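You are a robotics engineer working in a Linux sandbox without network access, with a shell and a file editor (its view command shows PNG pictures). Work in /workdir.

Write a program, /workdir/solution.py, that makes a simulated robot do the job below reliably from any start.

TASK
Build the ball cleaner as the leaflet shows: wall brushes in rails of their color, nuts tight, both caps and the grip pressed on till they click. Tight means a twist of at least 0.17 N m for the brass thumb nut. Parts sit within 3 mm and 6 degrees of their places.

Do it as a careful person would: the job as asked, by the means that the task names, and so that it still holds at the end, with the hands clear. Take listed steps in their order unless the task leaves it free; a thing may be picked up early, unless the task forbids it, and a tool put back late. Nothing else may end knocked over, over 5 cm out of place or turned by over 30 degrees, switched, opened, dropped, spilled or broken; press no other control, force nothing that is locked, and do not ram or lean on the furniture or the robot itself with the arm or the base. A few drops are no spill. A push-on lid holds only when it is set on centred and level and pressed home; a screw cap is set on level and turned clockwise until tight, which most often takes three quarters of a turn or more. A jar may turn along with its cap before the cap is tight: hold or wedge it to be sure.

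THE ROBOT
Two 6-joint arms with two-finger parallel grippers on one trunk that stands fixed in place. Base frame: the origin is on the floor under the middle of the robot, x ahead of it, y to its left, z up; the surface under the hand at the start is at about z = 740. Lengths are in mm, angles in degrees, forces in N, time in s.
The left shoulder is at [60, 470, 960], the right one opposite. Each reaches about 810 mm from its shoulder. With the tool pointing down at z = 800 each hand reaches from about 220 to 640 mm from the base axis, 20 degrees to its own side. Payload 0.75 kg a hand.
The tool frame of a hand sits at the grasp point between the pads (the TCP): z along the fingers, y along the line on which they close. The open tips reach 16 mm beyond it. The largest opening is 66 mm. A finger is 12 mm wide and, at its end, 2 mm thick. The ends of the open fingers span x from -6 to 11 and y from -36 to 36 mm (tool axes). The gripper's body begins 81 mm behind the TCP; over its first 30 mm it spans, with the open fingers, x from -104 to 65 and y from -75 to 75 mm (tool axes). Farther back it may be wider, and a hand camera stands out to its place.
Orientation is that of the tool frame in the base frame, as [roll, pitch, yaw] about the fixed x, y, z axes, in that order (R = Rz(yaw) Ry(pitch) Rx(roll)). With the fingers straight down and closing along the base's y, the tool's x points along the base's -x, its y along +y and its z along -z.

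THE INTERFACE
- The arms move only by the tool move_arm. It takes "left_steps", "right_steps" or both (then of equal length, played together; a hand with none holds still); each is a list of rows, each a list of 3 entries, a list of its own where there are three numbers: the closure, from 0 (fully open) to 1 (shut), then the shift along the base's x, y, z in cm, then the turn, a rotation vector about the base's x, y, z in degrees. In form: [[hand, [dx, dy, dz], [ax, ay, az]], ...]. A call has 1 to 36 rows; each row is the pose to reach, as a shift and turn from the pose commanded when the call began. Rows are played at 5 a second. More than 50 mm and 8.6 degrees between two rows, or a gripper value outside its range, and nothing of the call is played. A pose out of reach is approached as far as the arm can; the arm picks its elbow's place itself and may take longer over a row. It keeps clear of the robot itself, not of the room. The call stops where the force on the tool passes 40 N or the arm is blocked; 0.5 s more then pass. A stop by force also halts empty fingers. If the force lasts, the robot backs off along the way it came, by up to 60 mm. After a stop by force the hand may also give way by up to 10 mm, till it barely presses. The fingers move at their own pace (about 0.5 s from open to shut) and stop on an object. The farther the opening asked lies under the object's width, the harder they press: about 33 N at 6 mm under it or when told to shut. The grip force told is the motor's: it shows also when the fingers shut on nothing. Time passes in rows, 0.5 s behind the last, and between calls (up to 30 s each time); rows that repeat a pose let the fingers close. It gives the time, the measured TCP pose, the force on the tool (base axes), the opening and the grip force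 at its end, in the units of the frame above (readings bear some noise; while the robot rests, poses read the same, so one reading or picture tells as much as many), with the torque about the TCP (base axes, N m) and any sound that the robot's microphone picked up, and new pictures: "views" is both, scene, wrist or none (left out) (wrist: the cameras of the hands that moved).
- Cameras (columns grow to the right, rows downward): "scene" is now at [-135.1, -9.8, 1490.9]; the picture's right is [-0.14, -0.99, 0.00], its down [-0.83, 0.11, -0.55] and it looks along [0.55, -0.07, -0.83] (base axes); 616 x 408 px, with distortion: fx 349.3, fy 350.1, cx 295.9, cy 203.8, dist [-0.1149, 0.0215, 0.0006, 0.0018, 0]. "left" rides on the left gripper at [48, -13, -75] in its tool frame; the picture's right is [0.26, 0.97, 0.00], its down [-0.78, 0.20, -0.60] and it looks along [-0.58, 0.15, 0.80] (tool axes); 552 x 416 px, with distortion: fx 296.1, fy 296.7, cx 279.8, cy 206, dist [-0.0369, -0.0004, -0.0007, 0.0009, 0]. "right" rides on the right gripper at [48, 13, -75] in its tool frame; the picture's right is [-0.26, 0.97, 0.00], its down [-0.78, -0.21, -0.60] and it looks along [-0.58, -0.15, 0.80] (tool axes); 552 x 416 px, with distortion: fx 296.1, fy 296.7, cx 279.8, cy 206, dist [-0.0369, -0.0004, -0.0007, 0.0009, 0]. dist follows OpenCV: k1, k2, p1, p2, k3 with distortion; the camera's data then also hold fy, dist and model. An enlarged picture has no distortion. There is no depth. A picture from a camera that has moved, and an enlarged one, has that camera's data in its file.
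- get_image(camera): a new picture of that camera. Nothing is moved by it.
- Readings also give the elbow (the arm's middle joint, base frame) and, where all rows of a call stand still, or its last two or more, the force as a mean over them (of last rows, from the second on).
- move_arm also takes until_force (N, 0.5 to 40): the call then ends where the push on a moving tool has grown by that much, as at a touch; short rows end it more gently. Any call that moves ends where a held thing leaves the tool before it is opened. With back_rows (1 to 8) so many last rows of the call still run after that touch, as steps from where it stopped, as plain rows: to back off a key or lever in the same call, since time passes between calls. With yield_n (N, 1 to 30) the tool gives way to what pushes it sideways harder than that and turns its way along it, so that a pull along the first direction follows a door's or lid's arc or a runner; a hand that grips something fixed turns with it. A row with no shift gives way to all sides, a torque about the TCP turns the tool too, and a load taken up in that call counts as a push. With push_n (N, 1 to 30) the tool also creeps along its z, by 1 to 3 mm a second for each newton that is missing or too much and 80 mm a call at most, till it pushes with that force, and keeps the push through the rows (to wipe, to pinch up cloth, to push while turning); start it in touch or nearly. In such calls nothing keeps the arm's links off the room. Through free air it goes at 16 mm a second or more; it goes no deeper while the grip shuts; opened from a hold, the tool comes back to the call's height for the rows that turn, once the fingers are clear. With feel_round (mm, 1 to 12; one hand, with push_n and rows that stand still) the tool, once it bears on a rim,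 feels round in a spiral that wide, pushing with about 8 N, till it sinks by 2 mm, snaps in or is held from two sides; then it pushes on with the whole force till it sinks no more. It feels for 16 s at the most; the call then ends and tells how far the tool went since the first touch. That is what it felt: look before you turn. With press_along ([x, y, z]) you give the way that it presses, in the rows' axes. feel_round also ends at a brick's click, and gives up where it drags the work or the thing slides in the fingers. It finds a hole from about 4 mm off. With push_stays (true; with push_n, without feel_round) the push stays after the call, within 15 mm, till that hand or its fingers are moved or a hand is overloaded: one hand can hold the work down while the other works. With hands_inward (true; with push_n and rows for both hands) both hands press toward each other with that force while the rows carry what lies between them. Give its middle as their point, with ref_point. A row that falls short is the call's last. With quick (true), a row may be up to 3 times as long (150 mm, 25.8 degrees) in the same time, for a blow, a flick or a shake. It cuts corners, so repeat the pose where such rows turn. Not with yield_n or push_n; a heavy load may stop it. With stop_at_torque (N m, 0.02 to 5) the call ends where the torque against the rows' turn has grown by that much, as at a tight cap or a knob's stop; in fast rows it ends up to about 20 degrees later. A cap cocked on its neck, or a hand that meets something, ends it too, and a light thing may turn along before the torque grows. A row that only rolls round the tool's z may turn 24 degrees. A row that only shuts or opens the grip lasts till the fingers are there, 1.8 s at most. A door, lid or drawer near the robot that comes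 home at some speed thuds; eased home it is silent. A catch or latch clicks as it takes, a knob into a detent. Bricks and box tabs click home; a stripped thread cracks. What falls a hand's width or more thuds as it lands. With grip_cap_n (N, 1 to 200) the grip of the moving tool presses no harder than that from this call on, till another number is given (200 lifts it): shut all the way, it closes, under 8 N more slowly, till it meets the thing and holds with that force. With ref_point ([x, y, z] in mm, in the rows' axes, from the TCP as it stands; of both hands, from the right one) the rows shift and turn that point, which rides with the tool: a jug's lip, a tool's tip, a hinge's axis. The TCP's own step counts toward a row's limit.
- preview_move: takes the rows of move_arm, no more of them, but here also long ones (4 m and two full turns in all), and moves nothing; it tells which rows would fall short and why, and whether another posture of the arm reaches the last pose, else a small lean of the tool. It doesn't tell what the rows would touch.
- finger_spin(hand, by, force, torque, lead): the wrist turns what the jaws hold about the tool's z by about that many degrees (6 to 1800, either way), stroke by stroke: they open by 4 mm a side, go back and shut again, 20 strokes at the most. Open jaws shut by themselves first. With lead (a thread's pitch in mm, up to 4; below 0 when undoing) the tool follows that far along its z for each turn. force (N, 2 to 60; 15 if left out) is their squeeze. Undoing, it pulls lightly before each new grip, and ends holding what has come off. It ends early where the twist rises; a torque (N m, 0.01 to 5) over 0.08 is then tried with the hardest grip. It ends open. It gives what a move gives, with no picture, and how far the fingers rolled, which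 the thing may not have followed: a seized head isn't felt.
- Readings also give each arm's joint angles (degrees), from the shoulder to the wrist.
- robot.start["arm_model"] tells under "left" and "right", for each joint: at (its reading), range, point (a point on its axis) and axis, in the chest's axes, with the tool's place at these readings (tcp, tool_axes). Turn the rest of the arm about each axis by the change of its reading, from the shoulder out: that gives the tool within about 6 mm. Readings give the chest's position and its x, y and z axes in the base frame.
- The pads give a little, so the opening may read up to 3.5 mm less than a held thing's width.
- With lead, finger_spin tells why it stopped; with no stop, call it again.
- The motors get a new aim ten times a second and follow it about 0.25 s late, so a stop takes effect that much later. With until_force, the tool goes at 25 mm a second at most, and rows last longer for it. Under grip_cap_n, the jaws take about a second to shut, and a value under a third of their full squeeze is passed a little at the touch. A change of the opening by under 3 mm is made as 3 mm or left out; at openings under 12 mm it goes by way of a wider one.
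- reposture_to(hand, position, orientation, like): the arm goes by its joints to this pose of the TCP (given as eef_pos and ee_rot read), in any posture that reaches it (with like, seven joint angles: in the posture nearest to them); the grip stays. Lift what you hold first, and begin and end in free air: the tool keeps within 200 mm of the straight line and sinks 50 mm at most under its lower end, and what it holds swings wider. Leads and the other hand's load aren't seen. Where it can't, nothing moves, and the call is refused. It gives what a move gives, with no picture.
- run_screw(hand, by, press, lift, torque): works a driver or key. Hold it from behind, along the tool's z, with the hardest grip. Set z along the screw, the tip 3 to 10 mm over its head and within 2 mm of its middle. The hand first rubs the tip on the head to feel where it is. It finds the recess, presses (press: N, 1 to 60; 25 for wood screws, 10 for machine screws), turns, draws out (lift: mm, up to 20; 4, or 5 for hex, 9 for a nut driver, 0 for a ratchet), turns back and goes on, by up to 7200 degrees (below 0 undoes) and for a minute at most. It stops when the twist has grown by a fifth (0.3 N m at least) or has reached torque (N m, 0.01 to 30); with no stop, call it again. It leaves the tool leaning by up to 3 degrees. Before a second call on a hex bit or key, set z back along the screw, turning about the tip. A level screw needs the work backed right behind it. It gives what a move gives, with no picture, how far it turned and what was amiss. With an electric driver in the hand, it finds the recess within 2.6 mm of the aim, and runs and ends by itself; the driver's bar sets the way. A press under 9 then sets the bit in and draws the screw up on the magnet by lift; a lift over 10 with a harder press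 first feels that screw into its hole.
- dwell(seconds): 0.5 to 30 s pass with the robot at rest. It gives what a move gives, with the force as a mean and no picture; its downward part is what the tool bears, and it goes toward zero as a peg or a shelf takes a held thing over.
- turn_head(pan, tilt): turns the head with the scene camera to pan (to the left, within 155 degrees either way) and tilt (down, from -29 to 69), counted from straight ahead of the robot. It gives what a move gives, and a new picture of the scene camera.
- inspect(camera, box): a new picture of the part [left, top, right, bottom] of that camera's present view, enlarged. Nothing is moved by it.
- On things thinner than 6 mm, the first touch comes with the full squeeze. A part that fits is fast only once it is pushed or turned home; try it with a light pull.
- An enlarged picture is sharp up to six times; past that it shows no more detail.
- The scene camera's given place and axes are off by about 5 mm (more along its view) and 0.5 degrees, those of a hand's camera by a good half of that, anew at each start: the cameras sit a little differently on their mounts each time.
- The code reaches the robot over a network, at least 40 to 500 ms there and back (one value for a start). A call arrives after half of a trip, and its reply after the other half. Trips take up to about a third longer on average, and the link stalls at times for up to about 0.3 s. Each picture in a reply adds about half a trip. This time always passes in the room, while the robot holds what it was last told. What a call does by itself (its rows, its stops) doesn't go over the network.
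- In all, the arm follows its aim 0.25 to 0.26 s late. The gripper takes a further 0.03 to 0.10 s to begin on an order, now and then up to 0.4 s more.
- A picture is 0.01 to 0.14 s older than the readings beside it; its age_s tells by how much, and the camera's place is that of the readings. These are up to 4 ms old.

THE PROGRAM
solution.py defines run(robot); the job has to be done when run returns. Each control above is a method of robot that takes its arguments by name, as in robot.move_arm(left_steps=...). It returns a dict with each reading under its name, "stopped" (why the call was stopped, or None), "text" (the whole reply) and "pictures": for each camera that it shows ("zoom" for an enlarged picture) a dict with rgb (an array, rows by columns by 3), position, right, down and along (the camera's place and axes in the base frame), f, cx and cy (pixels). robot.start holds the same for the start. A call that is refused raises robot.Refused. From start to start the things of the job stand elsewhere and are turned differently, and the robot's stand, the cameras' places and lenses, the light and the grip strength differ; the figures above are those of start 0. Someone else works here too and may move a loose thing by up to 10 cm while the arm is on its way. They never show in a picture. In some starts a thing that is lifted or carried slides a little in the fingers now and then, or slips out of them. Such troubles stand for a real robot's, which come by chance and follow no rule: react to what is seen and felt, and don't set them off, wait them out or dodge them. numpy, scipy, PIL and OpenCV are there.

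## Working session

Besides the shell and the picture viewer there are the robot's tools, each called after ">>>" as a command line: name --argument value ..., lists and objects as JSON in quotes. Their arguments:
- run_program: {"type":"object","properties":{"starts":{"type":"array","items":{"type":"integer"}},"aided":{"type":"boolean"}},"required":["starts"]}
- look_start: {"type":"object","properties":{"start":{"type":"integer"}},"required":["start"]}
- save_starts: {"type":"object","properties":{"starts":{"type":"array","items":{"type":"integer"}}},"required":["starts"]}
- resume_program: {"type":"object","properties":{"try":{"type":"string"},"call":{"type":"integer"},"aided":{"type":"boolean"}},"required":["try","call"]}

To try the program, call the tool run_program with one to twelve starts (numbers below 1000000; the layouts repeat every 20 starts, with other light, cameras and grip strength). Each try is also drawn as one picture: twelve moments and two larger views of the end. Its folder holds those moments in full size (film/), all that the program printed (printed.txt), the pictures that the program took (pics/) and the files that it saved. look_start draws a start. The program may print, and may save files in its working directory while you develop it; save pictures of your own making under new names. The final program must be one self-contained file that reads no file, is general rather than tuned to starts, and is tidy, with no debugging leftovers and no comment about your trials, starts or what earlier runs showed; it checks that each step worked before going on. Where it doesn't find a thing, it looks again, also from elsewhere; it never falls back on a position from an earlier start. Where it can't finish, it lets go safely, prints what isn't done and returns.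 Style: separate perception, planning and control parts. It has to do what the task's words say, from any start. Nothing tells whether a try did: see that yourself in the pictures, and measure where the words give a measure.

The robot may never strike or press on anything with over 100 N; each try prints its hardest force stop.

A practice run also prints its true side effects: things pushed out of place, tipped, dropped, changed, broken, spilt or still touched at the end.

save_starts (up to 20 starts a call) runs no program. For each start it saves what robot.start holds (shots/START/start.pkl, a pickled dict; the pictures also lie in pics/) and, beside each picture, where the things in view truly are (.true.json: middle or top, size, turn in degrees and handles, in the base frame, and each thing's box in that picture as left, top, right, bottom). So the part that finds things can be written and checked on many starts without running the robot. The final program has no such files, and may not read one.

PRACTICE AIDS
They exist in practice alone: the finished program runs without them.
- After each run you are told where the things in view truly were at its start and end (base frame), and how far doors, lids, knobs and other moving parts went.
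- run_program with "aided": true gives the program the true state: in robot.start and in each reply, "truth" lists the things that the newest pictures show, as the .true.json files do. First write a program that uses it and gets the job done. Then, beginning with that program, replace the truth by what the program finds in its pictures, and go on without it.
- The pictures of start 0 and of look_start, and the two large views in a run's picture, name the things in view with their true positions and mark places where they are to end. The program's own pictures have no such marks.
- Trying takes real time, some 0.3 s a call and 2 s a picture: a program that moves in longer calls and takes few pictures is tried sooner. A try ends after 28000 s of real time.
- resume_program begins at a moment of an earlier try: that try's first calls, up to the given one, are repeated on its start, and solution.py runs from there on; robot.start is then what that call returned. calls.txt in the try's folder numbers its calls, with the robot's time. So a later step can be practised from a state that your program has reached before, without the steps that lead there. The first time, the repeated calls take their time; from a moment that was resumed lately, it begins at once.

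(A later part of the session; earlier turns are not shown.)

```bash
cd /workdir && cat src/e_scene.py
```

```text
# =============================================================================
# Perception: finding and following the things in pictures
# =============================================================================

Shot = namedtuple("Shot", "picture camera")
TABLE_HEIGHT = 740.0
TABLE_AREA = ((500, 0), (250, 560))
GOOD_SHARE, ENOUGH_POINTS = 0.48, 25


def standing(shift, yaw):
    """Covariance of a thing that stands flat."""
    return spread(shift, shift, 0.15, 0.08, 0.08, yaw)


def grid(middle, half, step):
    """Spots that cover a rectangle."""
    axes = [np.arange(centre - reach, centre + reach + step / 2, step) for centre, reach in zip(middle, half)]
    return np.array(np.meshgrid(*axes)).reshape(2, -1).T


class Scene:
    """The things on the table and the three cameras that see them."""

    def __init__(self, body, belief):
        self.body, self.belief = body, belief
        self.table = Frame(belief, None, upright(z=TABLE_HEIGHT), spread(0.01, 0.01, 2, 0.01, 0.01, 0.01))
        self.head = Frame(belief, None, np.eye(4), np.eye(6))
        self.overview, self.white = None, None
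        self.things = []

    def add(self, name, parent, local, cov):
        self.things.append(Thing(self.belief, name, parent, local, cov))
        return self.things[-1]

    def named(self, name):
        return [thing for thing in self.things if thing.name == name]

    def turn_head(self, pan, tilt):
        self.overview = Picture(self.body.call("turn_head", pan=pan, tilt=tilt)["pictures"]["scene"])
        self.head.put(None, self.overview.read, spread(5, 5, 8, 0.5, 0.5, 0.5))
        table = np.insert(grid(*TABLE_AREA, 12), 2, TABLE_HEIGHT, axis=1)
        samples = self.overview.smooth[self.overview.indices(apply(inverse(self.head.pose), table))]
        blueness = samples[:, 2] / samples.sum(1)
        pale = samples.sum(1) > 0.8 * np.median(samples.sum(1))
        self.white = np.median(samples[pale & (blueness > np.percentile(blueness[pale], 65))], axis=0)

    def hand_shot(self, arm):
        reply = self.body.call("get_image", camera=arm.side)
        return Shot(Picture(reply["pictures"][arm.side]), arm.camera)

    def zoom(self, points, margin=15):
        """An enlarged scene picture that shows some points."""
        spots = apply(inverse(self.head.pose), points)
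        pixels, size = self.overview.project(spots), self.overview.size
        half = np.ptp(pixels, axis=0) / 2 + margin * self.overview.focal / spots[:, 2].mean()
        half = size / 2 * np.clip(np.max(2 * half / size), 1 / 7, 1)
        middle = np.clip((pixels.min(0) + pixels.max(0)) / 2, half, size - half)
        box = np.r_[middle - half, middle + half].round().astype(int).tolist()
        return Shot(Picture(self.body.call("inspect", camera="scene", box=box)["pictures"]["zoom"]), self.head)

    def blockers(self, shot, seen=()):
        """All that can hide the things `seen`, in the camera's frame."""
        lumps = [(thing.model, thing.pose) for thing in self.things if thing not in seen and thing.name != "board"]
        for arm in self.body.arms:
            lumps += [(lump, arm.tool.pose @ at) for lump, at in fingers(arm.width)]
            lumps += [] if shot.camera is arm.camera else arm.lumps()
        to_camera = inverse(shot.camera.pose)
        return [(lump, to_camera @ at) for lump, at in lumps]

    def match(self, shot, frame, members, blockers, doubt=None):
        """Fits models that ride on a frame to a picture and learns from a good fit; returns the fit.

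        Where the frame fits clearly better once `doubt` is allowed for, it is taken to have shifted.
        """
        prior, rows = frame.seen_from(shot.camera)
        points = np.vstack([apply(at, model.points) for model, at in members])
        sight = np.r_[(points.min(0) + points.max(0)) / 2 - inverse(prior)[:3, 3], 0, 0, 0]
        sight *= 0.001 + 0.15 / np.linalg.norm(np.ptp(points, axis=0))
        cov = rows @ self.belief.cov @ rows.T + spread(0.1, 0.1, 0.1, 0.1, 0.1, 0.1) + np.outer(sight, sight)
        found = fit(shot.picture, members, prior, cov, blockers)
        if doubt is not None and found.share < 0.8 and found.count >= ENOUGH_POINTS:
            shifted = fit(shot.picture, members, prior, cov + doubt, blockers)
            if shifted.share > max(found.share + 0.08, GOOD_SHARE) and shifted.count >= ENOUGH_POINTS:
                frame.loosen(doubt)
                found, cov = shifted, cov + doubt
        if found.share >= GOOD_SHARE:
            self.belief.learn(rows, cov, pose_twist(inverse(prior) @ found.pose), found.cov)
        return found

    def measure(self, shot, thing):
        """Measures a thing with all that rides on it; tells whether it is there, or None if it is hidden."""
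        group = [thing] + [other for other in self.things if other.rides_on(thing)]
        members = [(member.model, inverse(thing.pose) @ member.pose) for member in group]
        found = self.match(shot, thing, members, self.blockers(shot, group), thing.doubt)
        return True if found.share >= GOOD_SHARE else False if found.count >= ENOUGH_POINTS else None

    def support(self, spots):
        """What lies under each spot, as an index into the table and the boards, and its height."""
        index, heights = np.zeros(len(spots), int), np.full(len(spots), self.table.pose[2, 3])
        for i, board in enumerate(self.named("board")):
            local = apply(inverse(board.pose), np.c_[spots, heights])[:, :2]
            over = np.all(np.abs(local) < board.model.high[:2], axis=1)
            index[over], heights[over] = i + 1, board.pose[2, 3] + board.model.high[2]
        return index, heights

    def explained(self, shot, points, but):
        """Tells for points in the camera's frame whether a known thing lies on their line of sight."""
        met = np.zeros(len(points), bool)
        for thing in self.things:
            if thing is not but and thing.name != "board":
                local = inverse(thing.pose) @ shot.camera.pose
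                met |= thing.model.trace(np.tile(local[:3, 3], (len(points), 1)), apply(local, 2 * points)).any(1)
        return met

    def candidates(self, shot, name, middle, half, but=None):
        """Poses in a rectangle of the table at which the picture shows such a thing, best first."""
        picture, to_camera, (model, period) = shot.picture, inverse(shot.camera.pose), KINDS[name]
        size = np.linalg.norm(model.high - model.low)
        step = max(3.0, size / 45)
        spots = grid(middle, half, step)
        heights = self.table.pose[2, 3] if name in ("board", "tub") else self.support(spots)[1]
        spots = apply(to_camera, np.c_[spots, np.zeros(len(spots)) + heights + ON_PEGS.get(name, 0)])
        spots = spots[picture.shows(spots)]
        if not len(spots):
            return []
        yaw_step = max(6.0, np.degrees(3 * step / size))
        turns = [to_camera[:3, :3] @ turn((0, 0, yaw)) for yaw in np.arange(0, period or 1, yaw_step)]
        cov = spread(step, step, 4 if name in ON_PEGS else 0.3, 0.3, 0.3, 0.6 * yaw_step if period else 0.01)
        blockers = [lump for lump in self.blockers(shot, self.things)]
        seeds, found = [], []
        for placed in sweep(picture, self.white, model, turns, spots, step):
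            if len(seeds) == 8:
                break
            twists = [pose_twist(inverse(seed) @ placed) for seed in seeds]
            if any(np.linalg.norm(twist[:3]) < size / 4 and abs(twist[5]) < 25 for twist in twists):
                continue
            points, colours = model.surface(inverse(placed)[:3, 3], 80)
            if name != "board" and self.explained(shot, apply(placed, points), but).mean() > 0.6:
                continue
            seeds.append(placed)
            result = fit(picture, [(model, np.eye(4))], placed, cov, blockers)
            result = fit(picture, [(model, np.eye(4))], result.pose, cov, blockers)
            colour = picture.colour_share(apply(result.pose, points), colours, self.white)
            found.append((colour / 3 + result.share, colour, result.share, shot.camera.pose @ result.pose))
        return sorted(found, key=lambda entry: -entry[0])

    def rest(self, thing, found):
        """Takes a thing to stand where it was found, on the table or on a board."""
        index, heights = self.support(found[None, :2, 3]) if thing.name not in ("board", "tub") else ([0], None)
        parent = ([self.table] + self.named("board"))[index[0]]
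        local = inverse(parent.pose) @ found
        height = parent.model.high[2] if index[0] else 0
        cov = standing(12, 4 if thing.period else 0.01)
        if thing.name in ON_PEGS:
            height, cov = max(height, local[2, 3]), cov + spread(0, 0, 4, 0.3, 0.3, 0)
        thing.put(parent, upright(*local[:2, 3], height, yaw_of(local) if thing.period else 0), cov)
        thing.doubt = standing(4, 3 if thing.period else 0.01)

    def discover(self, shot, name, area, count):
        """Adds things of a kind that a picture shows in an area, until there are so many."""
        if len(self.named(name)) >= count:
            return
        for _, colour, share, found in self.candidates(shot, name, *area):
            apart = all(np.linalg.norm((found - other.pose)[:2, 3]) > 20 for other in self.named(name))
            if colour > 0.5 and share > 0.5 and apart and len(self.named(name)) < count:
                thing = self.add(name, self.table, np.eye(4), np.eye(6))
                self.rest(thing, found)
                self.measure(shot, thing)

    def rediscover(self, shot, thing, reach):
        """Looks for a thing within some distance of where it was; tells whether it was found."""
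        for _, colour, share, found in self.candidates(shot, thing.name, thing.pose[:2, 3], (reach, reach), thing):
            others = [other for other in self.named(thing.name) if other is not thing]
            if colour > 0.5 and share > 0.5 and all(np.linalg.norm((found - o.pose)[:3, 3]) > 20 for o in others):
                self.rest(thing, found)
                return bool(self.measure(shot, thing))
        return False

    def survey(self):
        """Finds the boards, the tub and the parts; tells which are still missing."""
        whole = Shot(self.overview, self.head)
        self.discover(whole, "board", TABLE_AREA, 2)
        self.discover(whole, "tub", TABLE_AREA, 1)
        for base in self.named("tub") + self.named("board"):
            corners = base.corners
            shot = self.zoom(np.vstack([corners, corners + 50 * UP]), 5)
            self.measure(shot, base)
            if base.name == "board":
                for name, count in KIT.items():
                    self.discover(shot, name, (base.pose[:2, 3], np.ptp(corners, axis=0)[:2] / 2), count)
        return [name for name, count in {"tub": 1, **KIT}.items() if len(self.named(name)) < count]

    def calibrate(self, arm, picture):
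        """Finds how a hand's camera sits, from its view of its own fingers."""
        return self.match(Shot(picture, arm.camera), arm.tool, fingers(arm.width), ()).share >= GOOD_SHARE
```

```bash
cd /workdir && cat src/ea_plan.py src/f_control.py
```

```text
# =============================================================================
# Planning: where each part goes, and how it is held on the way
# =============================================================================


class Halt(Exception):
    """Something cannot be done; the text says what."""


class Mishap(Halt):
    """Something did not go as expected, and is worth another try."""


def lifted(goal, height):
    return pose((0, 0, height)) @ goal


class Grasp(namedtuple("Grasp", "spot yaw lean width flat")):
    """How a part is held, in its own frame; `flat` faces also fix its turn in the fingers."""

    @property
    def frame(self):
        return upright(*self.spot, self.yaw)

    @property
    def tool(self):
        return hand_pose(self.spot, self.yaw, self.lean)

    @property
    def opening(self):
        return min(OPEN, self.width + 18)


class Place(namedtuple("Place", "base seat entry leave")):
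    """A seat on a base; a part meets it at the height `entry`, and is brought down to `leave`."""

    @property
    def pose(self):
        return self.base.pose @ self.seat

    def height_of(self, part):
        return (inverse(self.pose) @ part.pose)[2, 3]

    def tool_for(self, part, height, aside=(0, 0)):
        """The tool's pose that holds a part at a height over the seat."""
        return self.pose @ pose((*aside, height)) @ inverse(part.local)


def grasps(spots, width, flat=False, leans=(0, 10, 18, 26, 34, 42), best=0):
    """Grasps with their costs, from spots given as (spot, yaw, cost)."""
    return [(cost + abs(lean - best) / 10, Grasp(spot, yaw, lean, width, flat))
            for spot, yaw, cost in spots for lean in leans]


def all_round(height):
    return [((0, 0, height), yaw, 0) for yaw in range(0, 360, 20)]


BRUSH_GRASPS = grasps([((-1, 0, 55), 0, 0), ((1, 0, 55), 180, 3)], 40, True, (-20, -10, 0, 10, 18, 26, 34, 42), 18)
GRASPS = {
    "tub": grasps([((*polar(74.5, 180), 68), -90, 0)], 9, True, (15,)),
    "floor brush": grasps(all_round(20), 23),
    "red wall brush": BRUSH_GRASPS,
    "blue wall brush": BRUSH_GRASPS,
    "rotor": grasps(all_round(60), 12),
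    "seal ring": grasps([((*polar(74.5, ear + side * 24), 3), ear + side * 114, 0)
                         for ear in (0, 110, -110) for side in (-1, 1)], 9, True),
    "lid": grasps([((*PORT, 13), yaw, cost) for yaw, cost in ((30, 0), (-30, 0), (0, 1), (150, 2), (-150, 2))], 49),
    "nut": grasps(all_round(11), 25),
    "port cap": grasps(all_round(9), 58),
    "bushing": grasps(all_round(15), 30),
    "crank": grasps([((0, -16, 9), -90, 0), ((0, -16, 9), 90, 3)], 22.5, True),
    "shaft cap": grasps(all_round(9), 20.6),
    "grip": grasps(all_round(22), 21),
}

# A step sets a part on one of some seats of its base, and leaves it "loose", "pressed" or "screwed".
Step = namedtuple("Step", "part base seats entry leave finish")
LEAFLET = [
    Step("floor brush", "tub", [upright(z=FLOOR)], POST_TOP - FLOOR, 0, "loose"),
    *[Step(f"{colour} wall brush", "tub", [upright(*polar(62.75, angle), FLOOR, angle)
                                           for angle in RAILS if RAILS[angle] == colour], RAIL_TOP - FLOOR, 18, "loose")
      for colour in ("red", "blue", "red", "blue")],
    Step("rotor", "tub", [upright(z=40)], POST_TOP - 40, 0, "loose"),
    Step("seal ring", "tub", [upright(z=RIM)], STUD_TOP - RIM, 6, "loose"),
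    Step("lid", "tub", [upright(z=85)], STUD_TOP - 85, 0, "loose"),
    *[Step("nut", "tub", [upright(*at, 90) for at in STUDS], STUD_TOP - 90, 11, "screwed")] * 3,
    Step("port cap", "lid", [upright(*PORT, 6)], 11, 7, "pressed"),
    Step("bushing", "rotor", [upright(z=43)], 45, 0, "loose"),
    Step("crank", "rotor", [upright(z=69)], 19, 0, "loose"),
    Step("shaft cap", "rotor", [upright(z=81)], 7, 4, "pressed"),
    Step("grip", "crank", [upright(*CRANK_PIN, 12)], 24, 8, "pressed"),
]
WORKPLACE = upright(290, -30, 0, 6)

Plan = namedtuple("Plan", "arm grasp place")


class Planner:
    """Chooses the arm, the grasp and the seat, within reach and clear of all things."""

    def __init__(self, arms, scene):
        self.arms, self.scene = arms, scene

    def clear(self, tool, opening, but):
        """Tells whether the hand at a pose is free of the table, the boards and all things but one."""
        lumps = [(lump, tool @ at) for lump, at in fingers(opening)] + [(lump, tool) for lump in PALM]
        corners = np.vstack([apply(at, lump.vertices) for lump, at in lumps])
        if np.any(corners[:, 2] < self.scene.support(corners[:, :2])[1] - 1):
            return False
        points = np.vstack([apply(thing.pose, thing.model.points) for thing in self.scene.things
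                            if thing is not but and thing.name != "board"])
        points = points[np.linalg.norm(points - tool[:3, 3], axis=1) < 180]
        return not any(lump.meets(apply(inverse(at), points), 1.5) for lump, at in lumps)

    def workable(self, arm, tool, rise, opening, but):
        """Tells whether an arm can come straight down to a pose from some height."""
        if max(arm.stretch(tool), arm.stretch(lifted(tool, rise))) > arm.REACH - 6:
            return False
        postures = [arm.posture(lifted(tool, height)) for height in (0, rise)]
        return all(joints is not None and abs(joints[5]) < 165 for joints in postures) \
            and self.clear(tool, opening, but)

    def awkwardness(self, arm, tool):
        """A cost for turning the wrist far and for reaching far."""
        away = tool[:3, 3] - arm.shoulder
        twist = wrap(yaw_of(tool @ DOWN) - np.degrees(np.arctan2(away[1], away[0])))
        return (twist / 130) ** 2 + (arm.stretch(tool) / 600) ** 4

    def carry(self, part, start, places, choices):
        """The cheapest plan that takes a part from a pose to one of some places, or None."""
        turns = range(0, 360, 20) if not part.period else [0]
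        places = [place._replace(seat=place.seat @ upright(yaw=yaw)) for place in places for yaw in turns]
        picks = [(cost + self.awkwardness(arm, start @ grasp.tool), arm, grasp) for arm in self.arms
                 for cost, grasp in choices if arm.stretch(start @ grasp.tool) < arm.REACH]
        best, least = None, np.inf
        for cost, arm, grasp in sorted(picks, key=lambda pick: pick[0]):
            if cost >= least or not self.workable(arm, start @ grasp.tool, 50, grasp.opening, part):
                continue
            ends = [(cost + self.awkwardness(arm, place.pose @ grasp.tool), place) for place in places]
            for total, place in sorted(ends, key=lambda end: end[0]):
                tool = lifted(place.pose @ grasp.tool, place.leave)
                if total < least and self.workable(arm, tool, place.entry + 22 - place.leave, grasp.width + 8, part):
                    best, least = Plan(arm, grasp, place), total
        return best

    def free_spots(self, part):
        """Spots on the bare table with room for a part and a hand, those between the arms first."""
        spots = grid((370, 0), (120, 360), 30)
        size = np.abs(np.r_[part.model.low[:2], part.model.high[:2]]).max()
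        for thing in self.scene.things:
            if thing is not part:
                local = apply(inverse(thing.pose), np.c_[spots, np.full(len(spots), thing.pose[2, 3])])[:, :2]
                outside = np.maximum(np.maximum(thing.model.low[:2] - local, local - thing.model.high[:2]), 0)
                spots = spots[np.linalg.norm(outside, axis=1) > size + (20 if thing.name == "board" else 45)]
        return sorted(spots, key=lambda spot: np.linalg.norm(spot - part.pose[:2, 3]))

    def plan(self, part, step):
        """A plan that carries a part to its seat, or else to a spot from where it can be carried there."""
        base = self.scene.named(step.base)[0]
        taken = [other.local[:2, 3] for other in self.scene.named(part.name) if other.parent is base]
        places = [Place(base, seat, step.entry, step.leave) for seat in step.seats
                  if all(np.linalg.norm(seat[:2, 3] - spot) > 15 for spot in taken)]
        choices = GRASPS[part.name]
        final = choices
        if step.finish == "screwed":
            final = [(cost, grasp._replace(spot=apply(grasp.frame, (-PINCH[0], 0, 0))))
                     for cost, grasp in choices if grasp.lean == 0]
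        direct = self.carry(part, part.pose, places, final)
        if direct:
            return direct
        for spot in self.free_spots(part)[:40]:
            for yaw in range(0, 360, 90) if part.period else [0]:
                stop = Place(self.scene.table, upright(*spot, 0, yaw), 0, 0)
                first = self.carry(part, stop.pose, places, final) and self.carry(part, part.pose, [stop], choices)
                if first:
                    return first
        raise Halt(f"no hand can bring the {part.name} to its seat")


# =============================================================================
# Control: moving two soft arms
# =============================================================================


class Arm:
    """One arm: its readings, its estimated tool and camera, and the aim that its motors hold.

    A joint sags from its aim and rests anywhere within a friction band, so the aim has to lead it.
    """

    BAND = np.array([0.28, 0.72, 0.32, 0.15, 0.15, 0.27])
    SAG = np.array([0, 0.23, 0.2, 1.3, 1.3, 0]) / 100
    STIFFNESS = np.array([1.5, 2.0, 2.0, 0.45, 0.45, 0.25])
    REACH = 588.0

    def __init__(self, side, start, belief):
        self.side, self.sign = side, 1 if side == "left" else -1
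        chest = pose(start["chest position"], np.transpose(start["chest axes"]))
        self.chain = Chain(start["arm_model"][side], chest)
        self.shoulder = self.chain.points[1]
        self.linkage = Linkage(belief, self.chain, self.chain.rest)
        self.read(start)
        self.tool = Frame(belief, self.linkage, np.eye(4), spread(1.5, 1.5, 2, 0.5, 0.5, 0.5))
        mount = inverse(self.reading) @ Picture(start["pictures"][side]).read
        self.camera = Frame(belief, self.tool, mount, spread(3, 3, 3, 0.4, 0.4, 0.4))
        self.aim, self.opening = self.joints, self.width

    def read(self, reply):
        def value(name):
            return np.array(reply[f"{self.side}_{name}"], float)

        self.reading = pose(value("eef_pos"), Rotation.from_euler("xyz", value("ee_rot"), True).as_matrix())
        self.force, self.torque = value("force"), value("torque")
        self.width, self.squeeze = float(value("grip_width")), float(value("gripper_force"))
        rounded_joints = value("joint angles")[Chain.JOINTS]
        joints = self.chain.solve(self.reading, rounded_joints)
        self.joints = rounded_joints if joints is None else joints
        self.linkage.read(self.joints)

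    def tool_at(self, joints):
        return self.chain.links(self.linkage.true_joints(joints))[0] @ self.tool.local

    def stretch(self, goal):
        """How far the wrist is from the shoulder with the tool at this pose."""
        return np.linalg.norm(apply(goal, (0, 0, -200)) - self.shoulder)

    def posture(self, goal, near=None):
        """Joint readings that put the tool truly at this pose, or None."""
        joints = self.linkage.solve(goal @ inverse(self.tool.local), self.chain.guess(goal) if near is None else near)
        if near is None and joints is not None:
            joints[5] = wrap(joints[5])
        low, high = self.chain.limits.T
        return joints if joints is not None and np.all((joints > low + 1) & (joints < high - 1)) else None

    def line(self, goal, start=None):
        """Postures along a straight way of the tool, from a posture to a pose."""
        way = [self.joints if start is None else start]
        first = self.tool_at(way[0])
        twist = pose_twist(inverse(first) @ goal)
        count = int(max(np.linalg.norm(twist[:3]) / 12, np.linalg.norm(twist[3:]) / 8)) + 1
        for share in np.arange(1, count + 1) / count:
            way.append(self.posture(first @ twist_pose(share * twist), way[-1]))
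            if way[-1] is None:
                raise Halt(f"the {self.side} arm cannot reach {goal[:3, 3].round()}")
        return way

    def effort(self, way, speed):
        """How many rows each stretch of a way needs at a speed in mm for each row."""
        tools = [self.chain.links(joints)[0] for joints in way]
        steps = np.array([pose_twist(inverse(a) @ b) for a, b in zip(tools, tools[1:])])
        return np.maximum(np.linalg.norm(steps[:, :3], axis=1) / speed,
                          np.linalg.norm(steps[:, 3:], axis=1) / min(7.0, speed / 2.5)) + 1e-6

    def paced(self, way, speed):
        """One posture for each row, starting and ending gently."""
        rows = np.r_[0, np.cumsum(self.effort(way, speed))]
        count = int(np.ceil(rows[-1] + 1.5))
        paces = np.minimum(1, np.minimum(np.arange(count) + 1, np.arange(count)[::-1] + 0.5) / 2)
        marks = np.cumsum(paces) / paces.sum() * rows[-1]
        return np.column_stack([np.interp(marks, rows, column) for column in np.transpose(way)])

    def leading(self, postures):
        """The aims that draw the joints through these postures against their friction."""
        aims, lead, resting = [], np.zeros(6), self.joints
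        for joints in postures:
            moving = np.abs(joints - resting) > 0.03
            lead = np.where(moving, np.sign(joints - resting) * self.BAND, lead)
            resting = np.where(moving, joints, resting)
            aims.append(joints + lead)
        return aims

    def straining(self, force):
        """How far the aim must lie beyond the joints to push with a force."""
        tool, points, axes = self.chain.links(self.joints)
        return np.cross(axes, tool[:3, 3] - points) @ force / 1000 / self.STIFFNESS

    def slack(self):
        """How far the aim lies from the joints, as the force reading tells."""
        points, axes = self.chain.links(self.joints)[1:]
        torques = np.r_[np.cross(axes, points[4] - points)[:3] @ self.force / 1000, axes[3:] @ self.torque]
        return -torques / self.STIFFNESS

    def rows(self, aims):
        """The aims as rows of move_arm."""
        start, *tools = (self.chain.links(aim - self.SAG * self.chain.levers(aim))[0] for aim in [self.aim, *aims])
        return [[float(np.clip(1 - self.opening / OPEN, 0, 1)), ((tool - start)[:3, 3] / 10).tolist(),
                 turn_vector(tool[:3, :3] @ start[:3, :3].T).tolist()] for tool in tools]

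    def lumps(self):
        """The arm and the hand as lumps that can hide things, with their poses."""
        points = self.chain.links(self.joints)[1]
        cube = np.array(np.meshgrid(*[(-1, 1)] * 3)).reshape(3, -1).T
        limbs = [(Wedge(np.vstack([points[a] + 38 * cube, points[b] + 38 * cube])), np.eye(4))
                 for a, b in ((1, 2), (2, 4))]
        return limbs + [(lump, self.tool.pose) for lump in PALM]


class Body:
    """The robot's controls; every reply updates both arms."""

    def __init__(self, robot, belief):
        self.robot = robot
        self.left, self.right = self.arms = [Arm(side, robot.start, belief) for side in ("left", "right")]
        self.clicks = 0

    def call(self, control, **arguments):
        reply = getattr(self.robot, control)(**arguments)
        if "left_eef_pos" in reply:
            for arm in self.arms:
                arm.read(reply)
        self.clicks += reply["text"].count("click")
        return reply

    def play(self, tracks, **options):
        """Plays a list of aims for each arm; returns the last reply."""
        length = max(len(aims) for aims in tracks.values())
        tracks = {arm: list(aims) + [aims[-1]] * (length - len(aims)) for arm, aims in tracks.items()}
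        first = 0
        while True:
            last = min(length, first + 36)
            while any(np.abs(aims[last - 1] - arm.aim)[[0, 5]].sum() > 160 for arm, aims in tracks.items()):
                last -= 1
            steps = {f"{arm.side}_steps": arm.rows(aims[first:last]) for arm, aims in tracks.items()}
            reply = self.call("move_arm", **steps, **options)
            for arm, aims in tracks.items():
                arm.aim = arm.joints + arm.slack() if reply["stopped"] else aims[last - 1]
            if reply["stopped"] or last == length:
                return reply
            first = last

    def follow(self, ways, speed=32, free=True, **options):
        """Draws the arms along ways of postures; after a free move each joint trails its aim by its band."""
        tracks = {arm: arm.leading(arm.paced(way, speed)) for arm, way in ways.items()}
        before = {arm: arm.joints for arm in ways}
        reply = self.play(tracks, **options)
        if free and not reply["stopped"]:
            for arm, way in ways.items():
                lead = tracks[arm][-1] - way[-1]
                slid = (np.abs(arm.joints - before[arm]) > 0.15) & (np.abs(lead) > 0.01)
                slack = np.where(slid, lead, np.clip(arm.aim - arm.joints, -arm.BAND, arm.BAND))
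                arm.aim = arm.joints + slack
        return reply

    def grip(self, openings, **options):
        """Opens or shuts hands that stand still."""
        for arm, opening in openings.items():
            arm.opening = opening
        return self.play({arm: [arm.aim] * 3 for arm in openings}, **options)
```

```bash
cd /workdir && cat src/g_skills.py src/h_job.py dev/harness.py dev/common.py dev/x4.py
```

```text
# =============================================================================
# Control: moves that are guided by pictures
# =============================================================================

# Sideways offsets at which a part is tried on its seat, one after another.
PROBES = [(0, 0), (0, 0), (0, 0)] + [polar(0.8 + 0.1 * i, 137.5 * i) for i in range(7)]


class Skills:
    """Carrying, taking, setting in, pressing and screwing, on top of the arms and the scene."""

    def __init__(self, body, scene):
        self.body, self.scene = body, scene

    def held(self, arm):
        return next((thing for thing in self.scene.things if thing.parent is arm.tool), None)

    def outline(self, arm):
        """Points of the fingertips and of what they hold, in the tool's frame."""
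        tips = np.array([(3, side * (arm.width / 2 + 3), 17) for side in (-1, 1)])
        part = self.held(arm)
        return tips if part is None else np.vstack([tips, apply(inverse(arm.tool.pose), part.corners)])

    def raised(self, arm, goal, lowest):
        """A pose over `goal` with all of the hand's load above a height, drawn in to stay in reach."""
        goal = lifted(goal, max(0, lowest - apply(goal, self.outline(arm))[:, 2].min()))
        while arm.stretch(goal) > arm.REACH:
            inward = (arm.shoulder - apply(goal, (0, 0, -200))) * (1, 1, 0)
            goal = pose(3 * inward / np.linalg.norm(inward)) @ goal
        return goal

    def route(self, arm, goal):
        """Postures that take the hand up, over all that stands on its way, and down to a pose."""
        end = arm.posture(goal)
        if end is None:
            raise Mishap(f"the {arm.side} arm cannot reach {goal[:3, 3].round()}")
        swept = np.vstack([apply(arm.tool_at(joints), self.outline(arm))
                           for joints in np.linspace(arm.joints, end, 20)])
        top = self.scene.table.pose[2, 3]
        for thing in self.scene.things:
            corners = thing.corners
            near = np.all((swept > corners.min(0) - 45)[:, :2] & (swept < corners.max(0) + 45)[:, :2], axis=1)
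            if near.any() and thing.parent is not arm.tool:
                top = max(top, corners[:, 2].max())
        rise = arm.line(self.raised(arm, arm.tool.pose, top + 22))
        sink = arm.line(self.raised(arm, goal, top + 22), end)[::-1]
        return rise + list(np.linspace(rise[-1], sink[0], 16)[1:-1]) + sink

    def parking(self, arms):
        """Ways to the side of the table for those of some arms that are not there."""
        goals = {arm: hand_pose((340, arm.sign * 540, 960)) for arm in arms}
        return {arm: self.route(arm, goal) for arm, goal in goals.items()
                if np.linalg.norm((arm.tool.pose - goal)[:3, 3]) > 60}

    def move(self, ways, speed=32, **options):
        """Follows ways, and checks that nothing stopped the arms and that they still hold their loads."""
        stopped = self.body.follow(ways, speed, **options)["stopped"] if ways else None
        for arm in ways:
            part = self.held(arm)
            if part is not None and arm.width < part.grasp.width - 6:
                raise Mishap(f"the {part.name} slipped out of the fingers")
        if stopped:
            raise Mishap(f"a move was stopped: {stopped}")

    def park(self):
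        self.move(self.parking(self.body.arms))

    def travel(self, arm, goal):
        """Takes a hand to a pose, with the other one out of its way."""
        ways = self.parking([other for other in self.body.arms if other is not arm])
        if arm.sign * goal[1, 3] < 120:
            self.move(ways)
            ways = {}
        self.move({arm: self.route(arm, goal), **ways})

    def miss(self, arm, goal):
        """How far the fingertips or what they hold are from where a tool pose would put them."""
        points = self.outline(arm)
        return apply(goal, points) - apply(arm.tool.pose, points)

    def settle(self, arm, goal, within=1.0, tries=3):
        """Goes straight to a pose and trims until the hand is level with it within some mm."""
        for _ in range(tries):
            if np.linalg.norm(self.miss(arm, goal) * (1, 1, 0.4), axis=1).max() < within:
                return
            self.move({arm: arm.line(goal)}, 12)

    def rise(self, arm, height):
        self.move({arm: arm.line(self.raised(arm, lifted(arm.tool.pose, height), 0))}, 12)

    def look(self, arm, *things):
        """Measures things, and first what they stand on; large loads are seen from the head as well."""
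        shots, load = [self.scene.hand_shot(arm)], self.held(arm)
        if load in things and np.ptp(load.corners, axis=0).max() > 140:
            shots.append(self.scene.zoom(np.vstack([thing.corners for thing in things if isinstance(thing, Thing)])))
        things = [thing for thing in things if isinstance(thing, Thing)]
        order = list(dict.fromkeys([thing.root for thing in things] + things))
        seen = [{thing: self.scene.measure(shot, thing) for thing in order} for shot in shots]
        for thing in things:
            if not any(view[thing] for view in seen) and any(view[thing] is False for view in seen):
                raise Mishap(f"the {thing.name} is not where it was")

    def pinch(self, arm, thing, grasp):
        """Shuts the fingers on a thing."""
        arm.opening = grasp.opening
        above = min(thing.model.high[2] - grasp.spot[2], 14) + 12
        self.travel(arm, lifted(thing.pose @ grasp.tool, above + 25))
        self.look(arm, thing)
        self.settle(arm, lifted(thing.pose @ grasp.tool, above), 2.0)
        self.look(arm, thing)
        self.settle(arm, thing.pose @ grasp.tool, 1.2)
        self.body.grip({arm: 0})
        thing.root.loosen(standing(1.5, 0.5))
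        if abs(arm.width + 1.3 - grasp.width) > 4:
            raise Mishap(f"the fingers missed the {thing.name}")

    def take(self, arm, part, grasp):
        """Takes a part and lifts it straight up, off what holds it."""
        self.pinch(arm, part, grasp)
        part.ride_on(arm.tool)
        to_part = adjoint(grasp.frame)
        part.grasp, part.doubt = grasp, to_part @ spread(3, 0.3, 3, 1, 6, 2) @ to_part.T
        part.loosen(to_part @ spread(0.7, 3, 0.7, 3, 1.5, 3 if grasp.flat else 1) @ to_part.T)
        off = pose_twist(inverse(grasp.frame) @ grasp.tool @ part.local @ grasp.frame)
        fixed = [1, 3, 5] if grasp.flat else [1, 3]
        part.constrain(adjoint(inverse(grasp.frame))[fixed], -off[fixed], [0.25, 0.7, 1.0][:len(fixed)])
        self.rise(arm, 28)
        self.look(arm, part)

    def lower(self, arm, part, place, aside):
        """Lowers a held part toward its seat in short steps, so that it never bears hard on anything."""
        while True:
            height = max(place.height_of(part) - 10, place.leave - 4)
            self.move({arm: arm.line(place.tool_for(part, height, aside))}, 5, free=False)
            if place.height_of(part) > height + 3.5 or height == place.leave - 4:
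                return place.height_of(part)

    def insert(self, arm, part, place):
        """Brings a held part over its seat and down into it; where it catches, it is lifted and tried anew."""
        self.travel(arm, place.tool_for(part, place.entry + 22))
        part.loosen(0.03 * part.doubt)
        self.look(arm, place.base, part)
        height = place.entry
        for aside in PROBES:
            self.settle(arm, place.tool_for(part, height + 7), 1.5, 2)
            self.look(arm, place.base, part)
            self.settle(arm, place.tool_for(part, height + 3, aside), 0.6)
            height = min(self.lower(arm, part, place, aside), place.entry + 3)
            if height < place.leave + 2.5:
                return
            part.loosen(0.03 * part.doubt)
        raise Mishap(f"the {part.name} does not go in")

    def press(self, arm, goal):
        """Pushes straight down toward a pose, harder and harder; tells whether it clicked."""
        clicks, posture = self.body.clicks, arm.line(goal)[-1]
        for force in (12, 20, 27, 34):
            aim = posture + arm.straining((0, 0, -force))
            stopped = self.body.play({arm: [*np.linspace(arm.aim, aim, 5)[1:], aim]})["stopped"]
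            if stopped or self.body.clicks > clicks:
                break
        self.body.play({arm: np.linspace(arm.aim, arm.joints, 5)[1:]})
        return self.body.clicks > clicks

    def screw(self, arm):
        """Runs a held nut down its stud; tells whether it got tight."""
        for _ in range(5):
            reply = self.body.call("finger_spin", hand=arm.side, by=1080, force=15, torque=0.25, lead=1.0)
            arm.aim, arm.opening = arm.joints + arm.slack(), arm.width
            if reply["stopped"] or "tight" in reply["text"] or "twist" in reply["text"]:
                return True
        return False

    def release(self, arm, part, place):
        """Lets go of a part, backs off, and measures how it sits."""
        self.body.grip({arm: min(OPEN, part.grasp.width + 8)})
        part.put(place.base, place.seat, spread(0.7, 0.7, 2, 1, 1, 2 if part.period else 0.01))
        part.doubt = spread(2, 2, 5, 3, 3, 5 if part.period else 0.01)
        part.root.loosen(standing(0.7, 0.3))
        self.rise(arm, part.model.high[2] - part.grasp.spot[2] + 25)
        self.look(arm, part)

    def drag(self, arm, tub, grasp, goal):
        """Slides the tub over the table by its wall."""
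        self.pinch(arm, tub, grasp)
        tool = goal @ grasp.tool
        self.move({arm: arm.line(tool)}, 14, free=False)
        for _ in range(3):
            if np.linalg.norm((arm.tool.pose - tool)[:2, 3]) > 8:
                lag = 0.9 * (arm.aim - arm.joints)
                self.body.play({arm: [joints + lag for joints in arm.paced(arm.line(tool), 8)]})
        self.body.play({arm: np.linspace(arm.aim, arm.joints, 5)[1:]})
        moved = inverse(tub.parent.pose) @ arm.tool.pose @ inverse(grasp.tool)
        tub.put(tub.parent, upright(*moved[:2, 3], 0, yaw_of(moved)), standing(8, 6))
        self.body.grip({arm: grasp.opening})
        self.rise(arm, 40)
        self.look(arm, tub)


# =============================================================================
# The job: the leaflet's steps, each checked and tried again where needed
# =============================================================================


class Job:
    TRIES = 5

    def __init__(self, robot):
        belief = Belief()
        self.body = Body(robot, belief)
        self.scene = Scene(self.body, belief)
        self.planner = Planner(self.body.arms, self.scene)
        self.skills = Skills(self.body, self.scene)
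        self.left_to_do = list(LEAFLET)

    def look_round(self):
        """Finds the kit, with the arms out of the way."""
        for arm in self.body.arms:
            self.scene.calibrate(arm, Picture(self.body.robot.start["pictures"][arm.side]))
        self.skills.park()
        for pan, tilt in ((0, 46), (12, 52), (-12, 52)):
            self.scene.turn_head(pan, tilt)
            missing = self.scene.survey()
            if not missing:
                return
        raise Halt("cannot find: " + ", ".join(missing))

    def find_again(self, thing):
        """Makes sure where a thing is, and looks for it if it is gone from its place."""
        self.skills.park()
        shot = self.scene.zoom(thing.corners, 160)
        if self.scene.measure(shot, thing) or self.scene.rediscover(shot, thing, 130):
            return
        raise Halt(f"cannot find the {thing.name}")

    def fetch_tub(self):
        """Draws the tub to where both hands reach all of it from above."""
        tub, goal = self.scene.named("tub")[0], self.scene.table.pose @ WORKPLACE
        self.skills.drag(self.body.left, tub, GRASPS["tub"][0][1], goal)

    def fit(self, part, step):
        """One try at a step; tells whether the part is now in its seat."""
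        arm, grasp, place = self.planner.plan(part, step)
        self.skills.take(arm, part, grasp)
        self.skills.insert(arm, part, place)
        if place.base is self.scene.table:
            self.skills.release(arm, part, place)
            return False
        if step.finish == "pressed" and not self.skills.press(arm, place.tool_for(part, 0)):
            print(f"no click from the {part.name}")
        if step.finish == "screwed" and not self.skills.screw(arm):
            print("a nut did not get tight")
        self.skills.release(arm, part, place)
        return True

    def do(self, step):
        tub = self.scene.named("tub")[0]
        loose = [part for part in self.scene.named(step.part) if not part.rides_on(tub)]
        part = max(loose, key=lambda part: part.pose[0, 3])
        for _ in range(self.TRIES):
            if self.fit(part, step):
                return

    def build(self):
        self.look_round()
        self.fetch_tub()
        while self.left_to_do:
            self.do(self.left_to_do[0])
            self.left_to_do.pop(0)
        self.skills.park()


def run(robot):
    Job(robot).build()
# ---- development harness ----
import pickle, os, sys, time as _time, json, traceback
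np.set_printoptions(precision=2, suppress=True, linewidth=170)
LOG = []
class Recorder:
    def __init__(s, robot):
        s._r = robot; s.start = robot.start; s.Refused = robot.Refused; s.n = 0; s.time = robot.start.get('time'); s.truth = robot.start.get('truth')
    def __getattr__(s, name):
        def f(**kw):
            r = getattr(s._r, name)(**kw); s.n += 1; s.time = r.get('time', s.time); s.truth = r.get('truth', s.truth)
            LOG.append(dict(n=s.n, name=name, args=kw, reply={k: ({c: {a: b for a, b in p.items() if a != 'rgb'} for c, p in v.items()} if k == 'pictures' else v) for k, v in r.items()}))
            extra = [l for l in r['text'].splitlines() if not l.startswith(('time', 'left_', 'right_', 'chest', 'head', 'left joints', 'right joints'))]
            if name not in ('inspect', 'get_image', 'turn_head') and (extra or r['stopped']): say('   >>', name, r['stopped'], '||', ' | '.join(extra)[:500])
            return r
        return f
REC = None
_out = []
def say(*a):
    _out.append(f"[{REC.n} {REC.time}] " + ' '.join(str(x) for x in a))
def overlay(pic, members, T, bl, col, im=None, scale=2):
    if im is None: im = cv2.resize(np.ascontiguousarray(pic.rgb[:, :, ::-1]), None, fx=scale, fy=scale, interpolation=cv2.INTER_CUBIC)
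    o = Outline(pic, members, T, bl, limit=1500)
    if len(o):
        for u, v in pic.project(apply(T, o.points)):
            cv2.circle(im, (int(((u + .5) * scale - .5) * 4), int(((v + .5) * scale - .5) * 4)), 4, col, -1, cv2.LINE_AA, 2)
    return im
_match = Scene.match
_ims = {}
FITS = []
def match(self, shot, frame, members, blockers, doubt=None):
    least = GOOD_SHARE; t0 = _time.process_time()
    prior = frame.seen_from(shot.camera)[0]
    f = _match(self, shot, frame, members, blockers, doubt)
    name = getattr(frame, 'name', 'fingers'); cam = 'scene' if shot.camera is self.head else [a.side for a in self.body.arms if a.camera is shot.camera][0]
    tw = pose_twist(inverse(prior) @ f.pose)
    say(f"  fit {cam} {name}{'+' if len(members) > 1 else ''} share {f.share:.2f} n {f.count} twist {tw.round(1)} {_time.process_time() - t0:.1f}s", '' if f.share >= least else 'REJECTED')
    key = f"{REC.n:03d}_{cam}"
    im = overlay(shot.picture, members, f.pose, blockers, ((255, 0, 255) if len(members) > 1 else (0, 255, 255)) if f.share >= least else (0, 0, 255), _ims.get(key))
    _ims.clear(); _ims[key] = im
    cv2.imwrite(f"o_{key}.jpg", im, [cv2.IMWRITE_JPEG_QUALITY, 88])
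    FITS.append(dict(n=REC.n, cam=cam, name=name, pose=f.pose, cov=f.cov, share=f.share, joints={a.side: a.joints for a in self.body.arms}, aim={a.side: a.aim for a in self.body.arms}, width={a.side: a.width for a in self.body.arms}, world=frame.pose, campose=shot.camera.pose, group=len(members)))
    return f
Scene.match = match
def truth_pose(t):
    yaw = t['yaw'] + 90; c = np.array(t['centre'], float); n = t['name']
    name = {'ball cleaner tub': 'tub', 'round floor brush': 'floor brush', 'paddle rotor': 'rotor', 'teal bushing': 'bushing', 'ball cleaner lid': 'lid', 'crank arm': 'crank', 'brass thumb nut': 'nut', 'green port cap': 'port cap', 'black shaft cap': 'shaft cap', 'red crank grip': 'grip'}.get(n, n)
    if 'grip' in n: name = 'grip'
    if name not in KINDS: return None, None
    m = KINDS[name].model; mid = (m.low + m.high) / 2
    if name == 'rotor': mid = np.array([-10.2, 0, 44])
    T = upright(0, 0, 0, yaw); T[:3, 3] = c - apply(T, mid)
    return name, T
def dev_run(robot, main):
    global REC
    REC = Recorder(robot)
    try: main(REC)
    except BaseException as e:
        say('EXC', traceback.format_exc()[-1500:]); print(traceback.format_exc()[-600:])
    finally:
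        pickle.dump(dict(log=LOG, fits=FITS, start={k: v for k, v in robot.start.items() if k != 'pictures'}), open('log.pkl', 'wb'))
        open('say.txt', 'w').write('\n'.join(_out) + '\n')
_follow = Body.follow
def follow(self, ways, speed=32, free=True, **o):
    r = _follow(self, ways, speed, free, **o)
    for a, w in ways.items():
        say(f"move {a.side[0]} by {(a.tool_at(w[-1]) - a.tool_at(w[0]))[:3,3].round(1)} off {(a.tool.pose - a.tool_at(w[-1]))[:3,3].round(1)} Fz {a.force[2]} w {a.width}" + ('' if free else ' C'))
    return r
Body.follow = follow
_grip = Body.grip
def grip(self, openings, **o):
    r = _grip(self, openings, **o)
    for a in openings: say('grip', a.side, a.opening, '->', a.width, a.squeeze, a.force)
    return r
Body.grip = grip
def truths():
    out = []
    for t in REC.truth or []:
        n, T = truth_pose(t)
        if n: out.append((n, T, t))
    return out
def say_truth(scene, *names):
    T = truths(); tub = [p for n, p, _ in T if n == 'tub']
    for n, p, t in T:
        if n in names:
            q = inverse(tub[0]) @ p if tub and n != 'tub' else p
            if n == 'tub' or not tub or np.linalg.norm(q[:2, 3]) < 130: say('   TRUTH', n, q[:3, 3].round(1), round(yaw_of(q), 1), {k: v for k, v in t.items() if k not in ('name', 'centre', 'yaw', 'box', 'camera')})
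_lower = Skills.lower
def lower(self, arm, part, place, aside):
    say('  before lower', pose_twist(inverse(place.pose) @ part.pose).round(1), 'aside', np.round(aside, 1))
    h = _lower(self, arm, part, place, aside)
    say('  LOWERED', part.name, pose_twist(inverse(place.pose) @ part.pose).round(1), 'F', arm.force)
    return h
Skills.lower = lower
_take = Skills.take
def take(self, arm, part, grasp):
    say('===== TAKE', part.name, arm.side, np.round(grasp.spot), grasp.yaw, grasp.lean)
    _take(self, arm, part, grasp); say('  in hand', pose_twist(grasp.tool @ part.local).round(1))
Skills.take = take
_release = Skills.release
def release(self, arm, part, place):
    try: _release(self, arm, part, place)
    finally:
        say('  RELEASED', part.name, pose_twist(inverse(place.seat) @ part.local).round(1)); say_truth(self.scene, part.name, 'rotor' if place.base is not part.root else '')
Skills.release = release
_play = Body.play
PRESSING = []
def play(self, tracks, **o):
    r = _play(self, tracks, **o)
    if PRESSING:
        a, goal = PRESSING[0]; say('  press', pose_twist(inverse(goal) @ a.tool.pose).round(1), 'F', a.force, 'T', a.torque, 'w', a.width)
    return r
Body.play = play
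_press = Skills.press
def press(self, arm, goal):
    PRESSING.append((arm, goal))
    try: return _press(self, arm, goal)
    finally: PRESSING.clear()
Skills.press = press
def checkpoint(name, job):
    body, scene = job.body, job.scene; ov = scene.overview; owners = scene.belief.owners
    snap = dict(n=REC.n + OFFSET, cov=scene.belief.cov, white=scene.white, overview={k: v for k, v in vars(ov).items() if k in ('focal', 'centre', 'dist', 'read', 'size')},
        owners=[dict(kind=type(o).__name__, name=getattr(o, 'name', None), local=getattr(o, 'local', None), parent=owners.index(o.parent) if getattr(o, 'parent', None) else None, errors=getattr(o, 'errors', None),
                     extra={k: (tuple(v) if k == 'grasp' and v is not None else v) for k, v in vars(o).items() if k not in ('belief', 'parent', 'local', 'slot', 'name', 'model', 'period', 'chain', 'joints', 'errors', '_pose')}) for o in owners],
        arms=[dict(aim=a.aim, opening=a.opening, chain=dict(vars(a.chain))) for a in body.arms])
    pickle.dump(snap, open(f'ck_{snap["n"]:03d}_{name.replace(" ", "_")}.pkl', 'wb'))
    say('CHECKPOINT', name, 'call', snap['n'])
OFFSET = 0
def restore(robot, path):
    global OFFSET
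    snap = pickle.load(open(path, 'rb')); OFFSET = snap['n']
    st0 = pickle.load(open('/workdir/shots/0/start.pkl', 'rb'))
    robot.start = {**st0, **{k: v for k, v in robot.start.items() if k != 'pictures'}}
    job = Job(robot); body, scene = job.body, job.scene; belief = scene.belief
    for o in snap['owners'][len(belief.owners):]: scene.add(o['name'], None, np.eye(4), np.eye(6))
    for a, d in zip(body.arms, snap['arms']): vars(a.chain).update(d['chain']); a.read(robot.start); a.aim, a.opening = d['aim'], d['opening']
    for o, d in zip(belief.owners, snap['owners']):
        if d['kind'] == 'Linkage': o.errors = d['errors']; o._pose = None
        else:
            o.local = d['local']; o.parent = belief.owners[d['parent']] if d['parent'] is not None else None; vars(o).update(d['extra'])
            if getattr(o, 'grasp', None) is not None: o.grasp = Grasp(*o.grasp)
    belief.cov = snap['cov']; scene.white = snap['white']; scene.overview = Picture.__new__(Picture); vars(scene.overview).update(snap['overview'])
    return job
def layout(robot):
    d = [np.abs(np.array(pickle.load(open(f'/workdir/shots/{i}/start.pkl', 'rb'))['left_eef_pos']) - robot.start['left_eef_pos']).sum() for i in range(20)]
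    return int(np.argmin(d))
def steps(*names):
    return [next(s for s in LEAFLET if s.part == n) for n in names]
def finish(job):
    job.skills.park(); tub = job.scene.named('tub')[0]; job.scene.measure(job.scene.zoom(np.vstack([tub.corners, tub.corners + 50 * UP])), tub); say_truth(job.scene, *KIT)
def run(robot): dev_run(robot, main)
def main(robot):
    k = layout(robot); job = Job(robot); say('layout', k)
    job.look_round(); job.fetch_tub(); tub = job.scene.named('tub')[0]; say('tub', tub.pose[:3, 3], yaw_of(tub.pose)); say_truth(job.scene, 'tub')
    checkpoint('drag', job)
    walls = ['red wall brush', 'blue wall brush'] * 2
    todo = {0: ['seal ring', 'lid', 'near', 'port cap'], 1: ['floor brush', 'rotor', 'seal ring', 'lid', 'bushing', 'crank'], 2: ['floor brush', 'rotor', 'crank', 'shaft cap', 'grip'], 3: walls,
            4: ['seal ring', 'lid', 'nut'], 5: ['seal ring', 'lid', 'port cap', 'near'], 6: walls, 7: ['floor brush', 'rotor', 'crank', 'grip', 'shaft cap']}[k]
    for name in todo:
        if name == 'near': job.fit(min(job.scene.named('nut'), key=lambda p: p.pose[0, 3]), steps('nut')[0])
        else: job.do(steps(name)[0])
        checkpoint(name, job)
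    finish(job)
```

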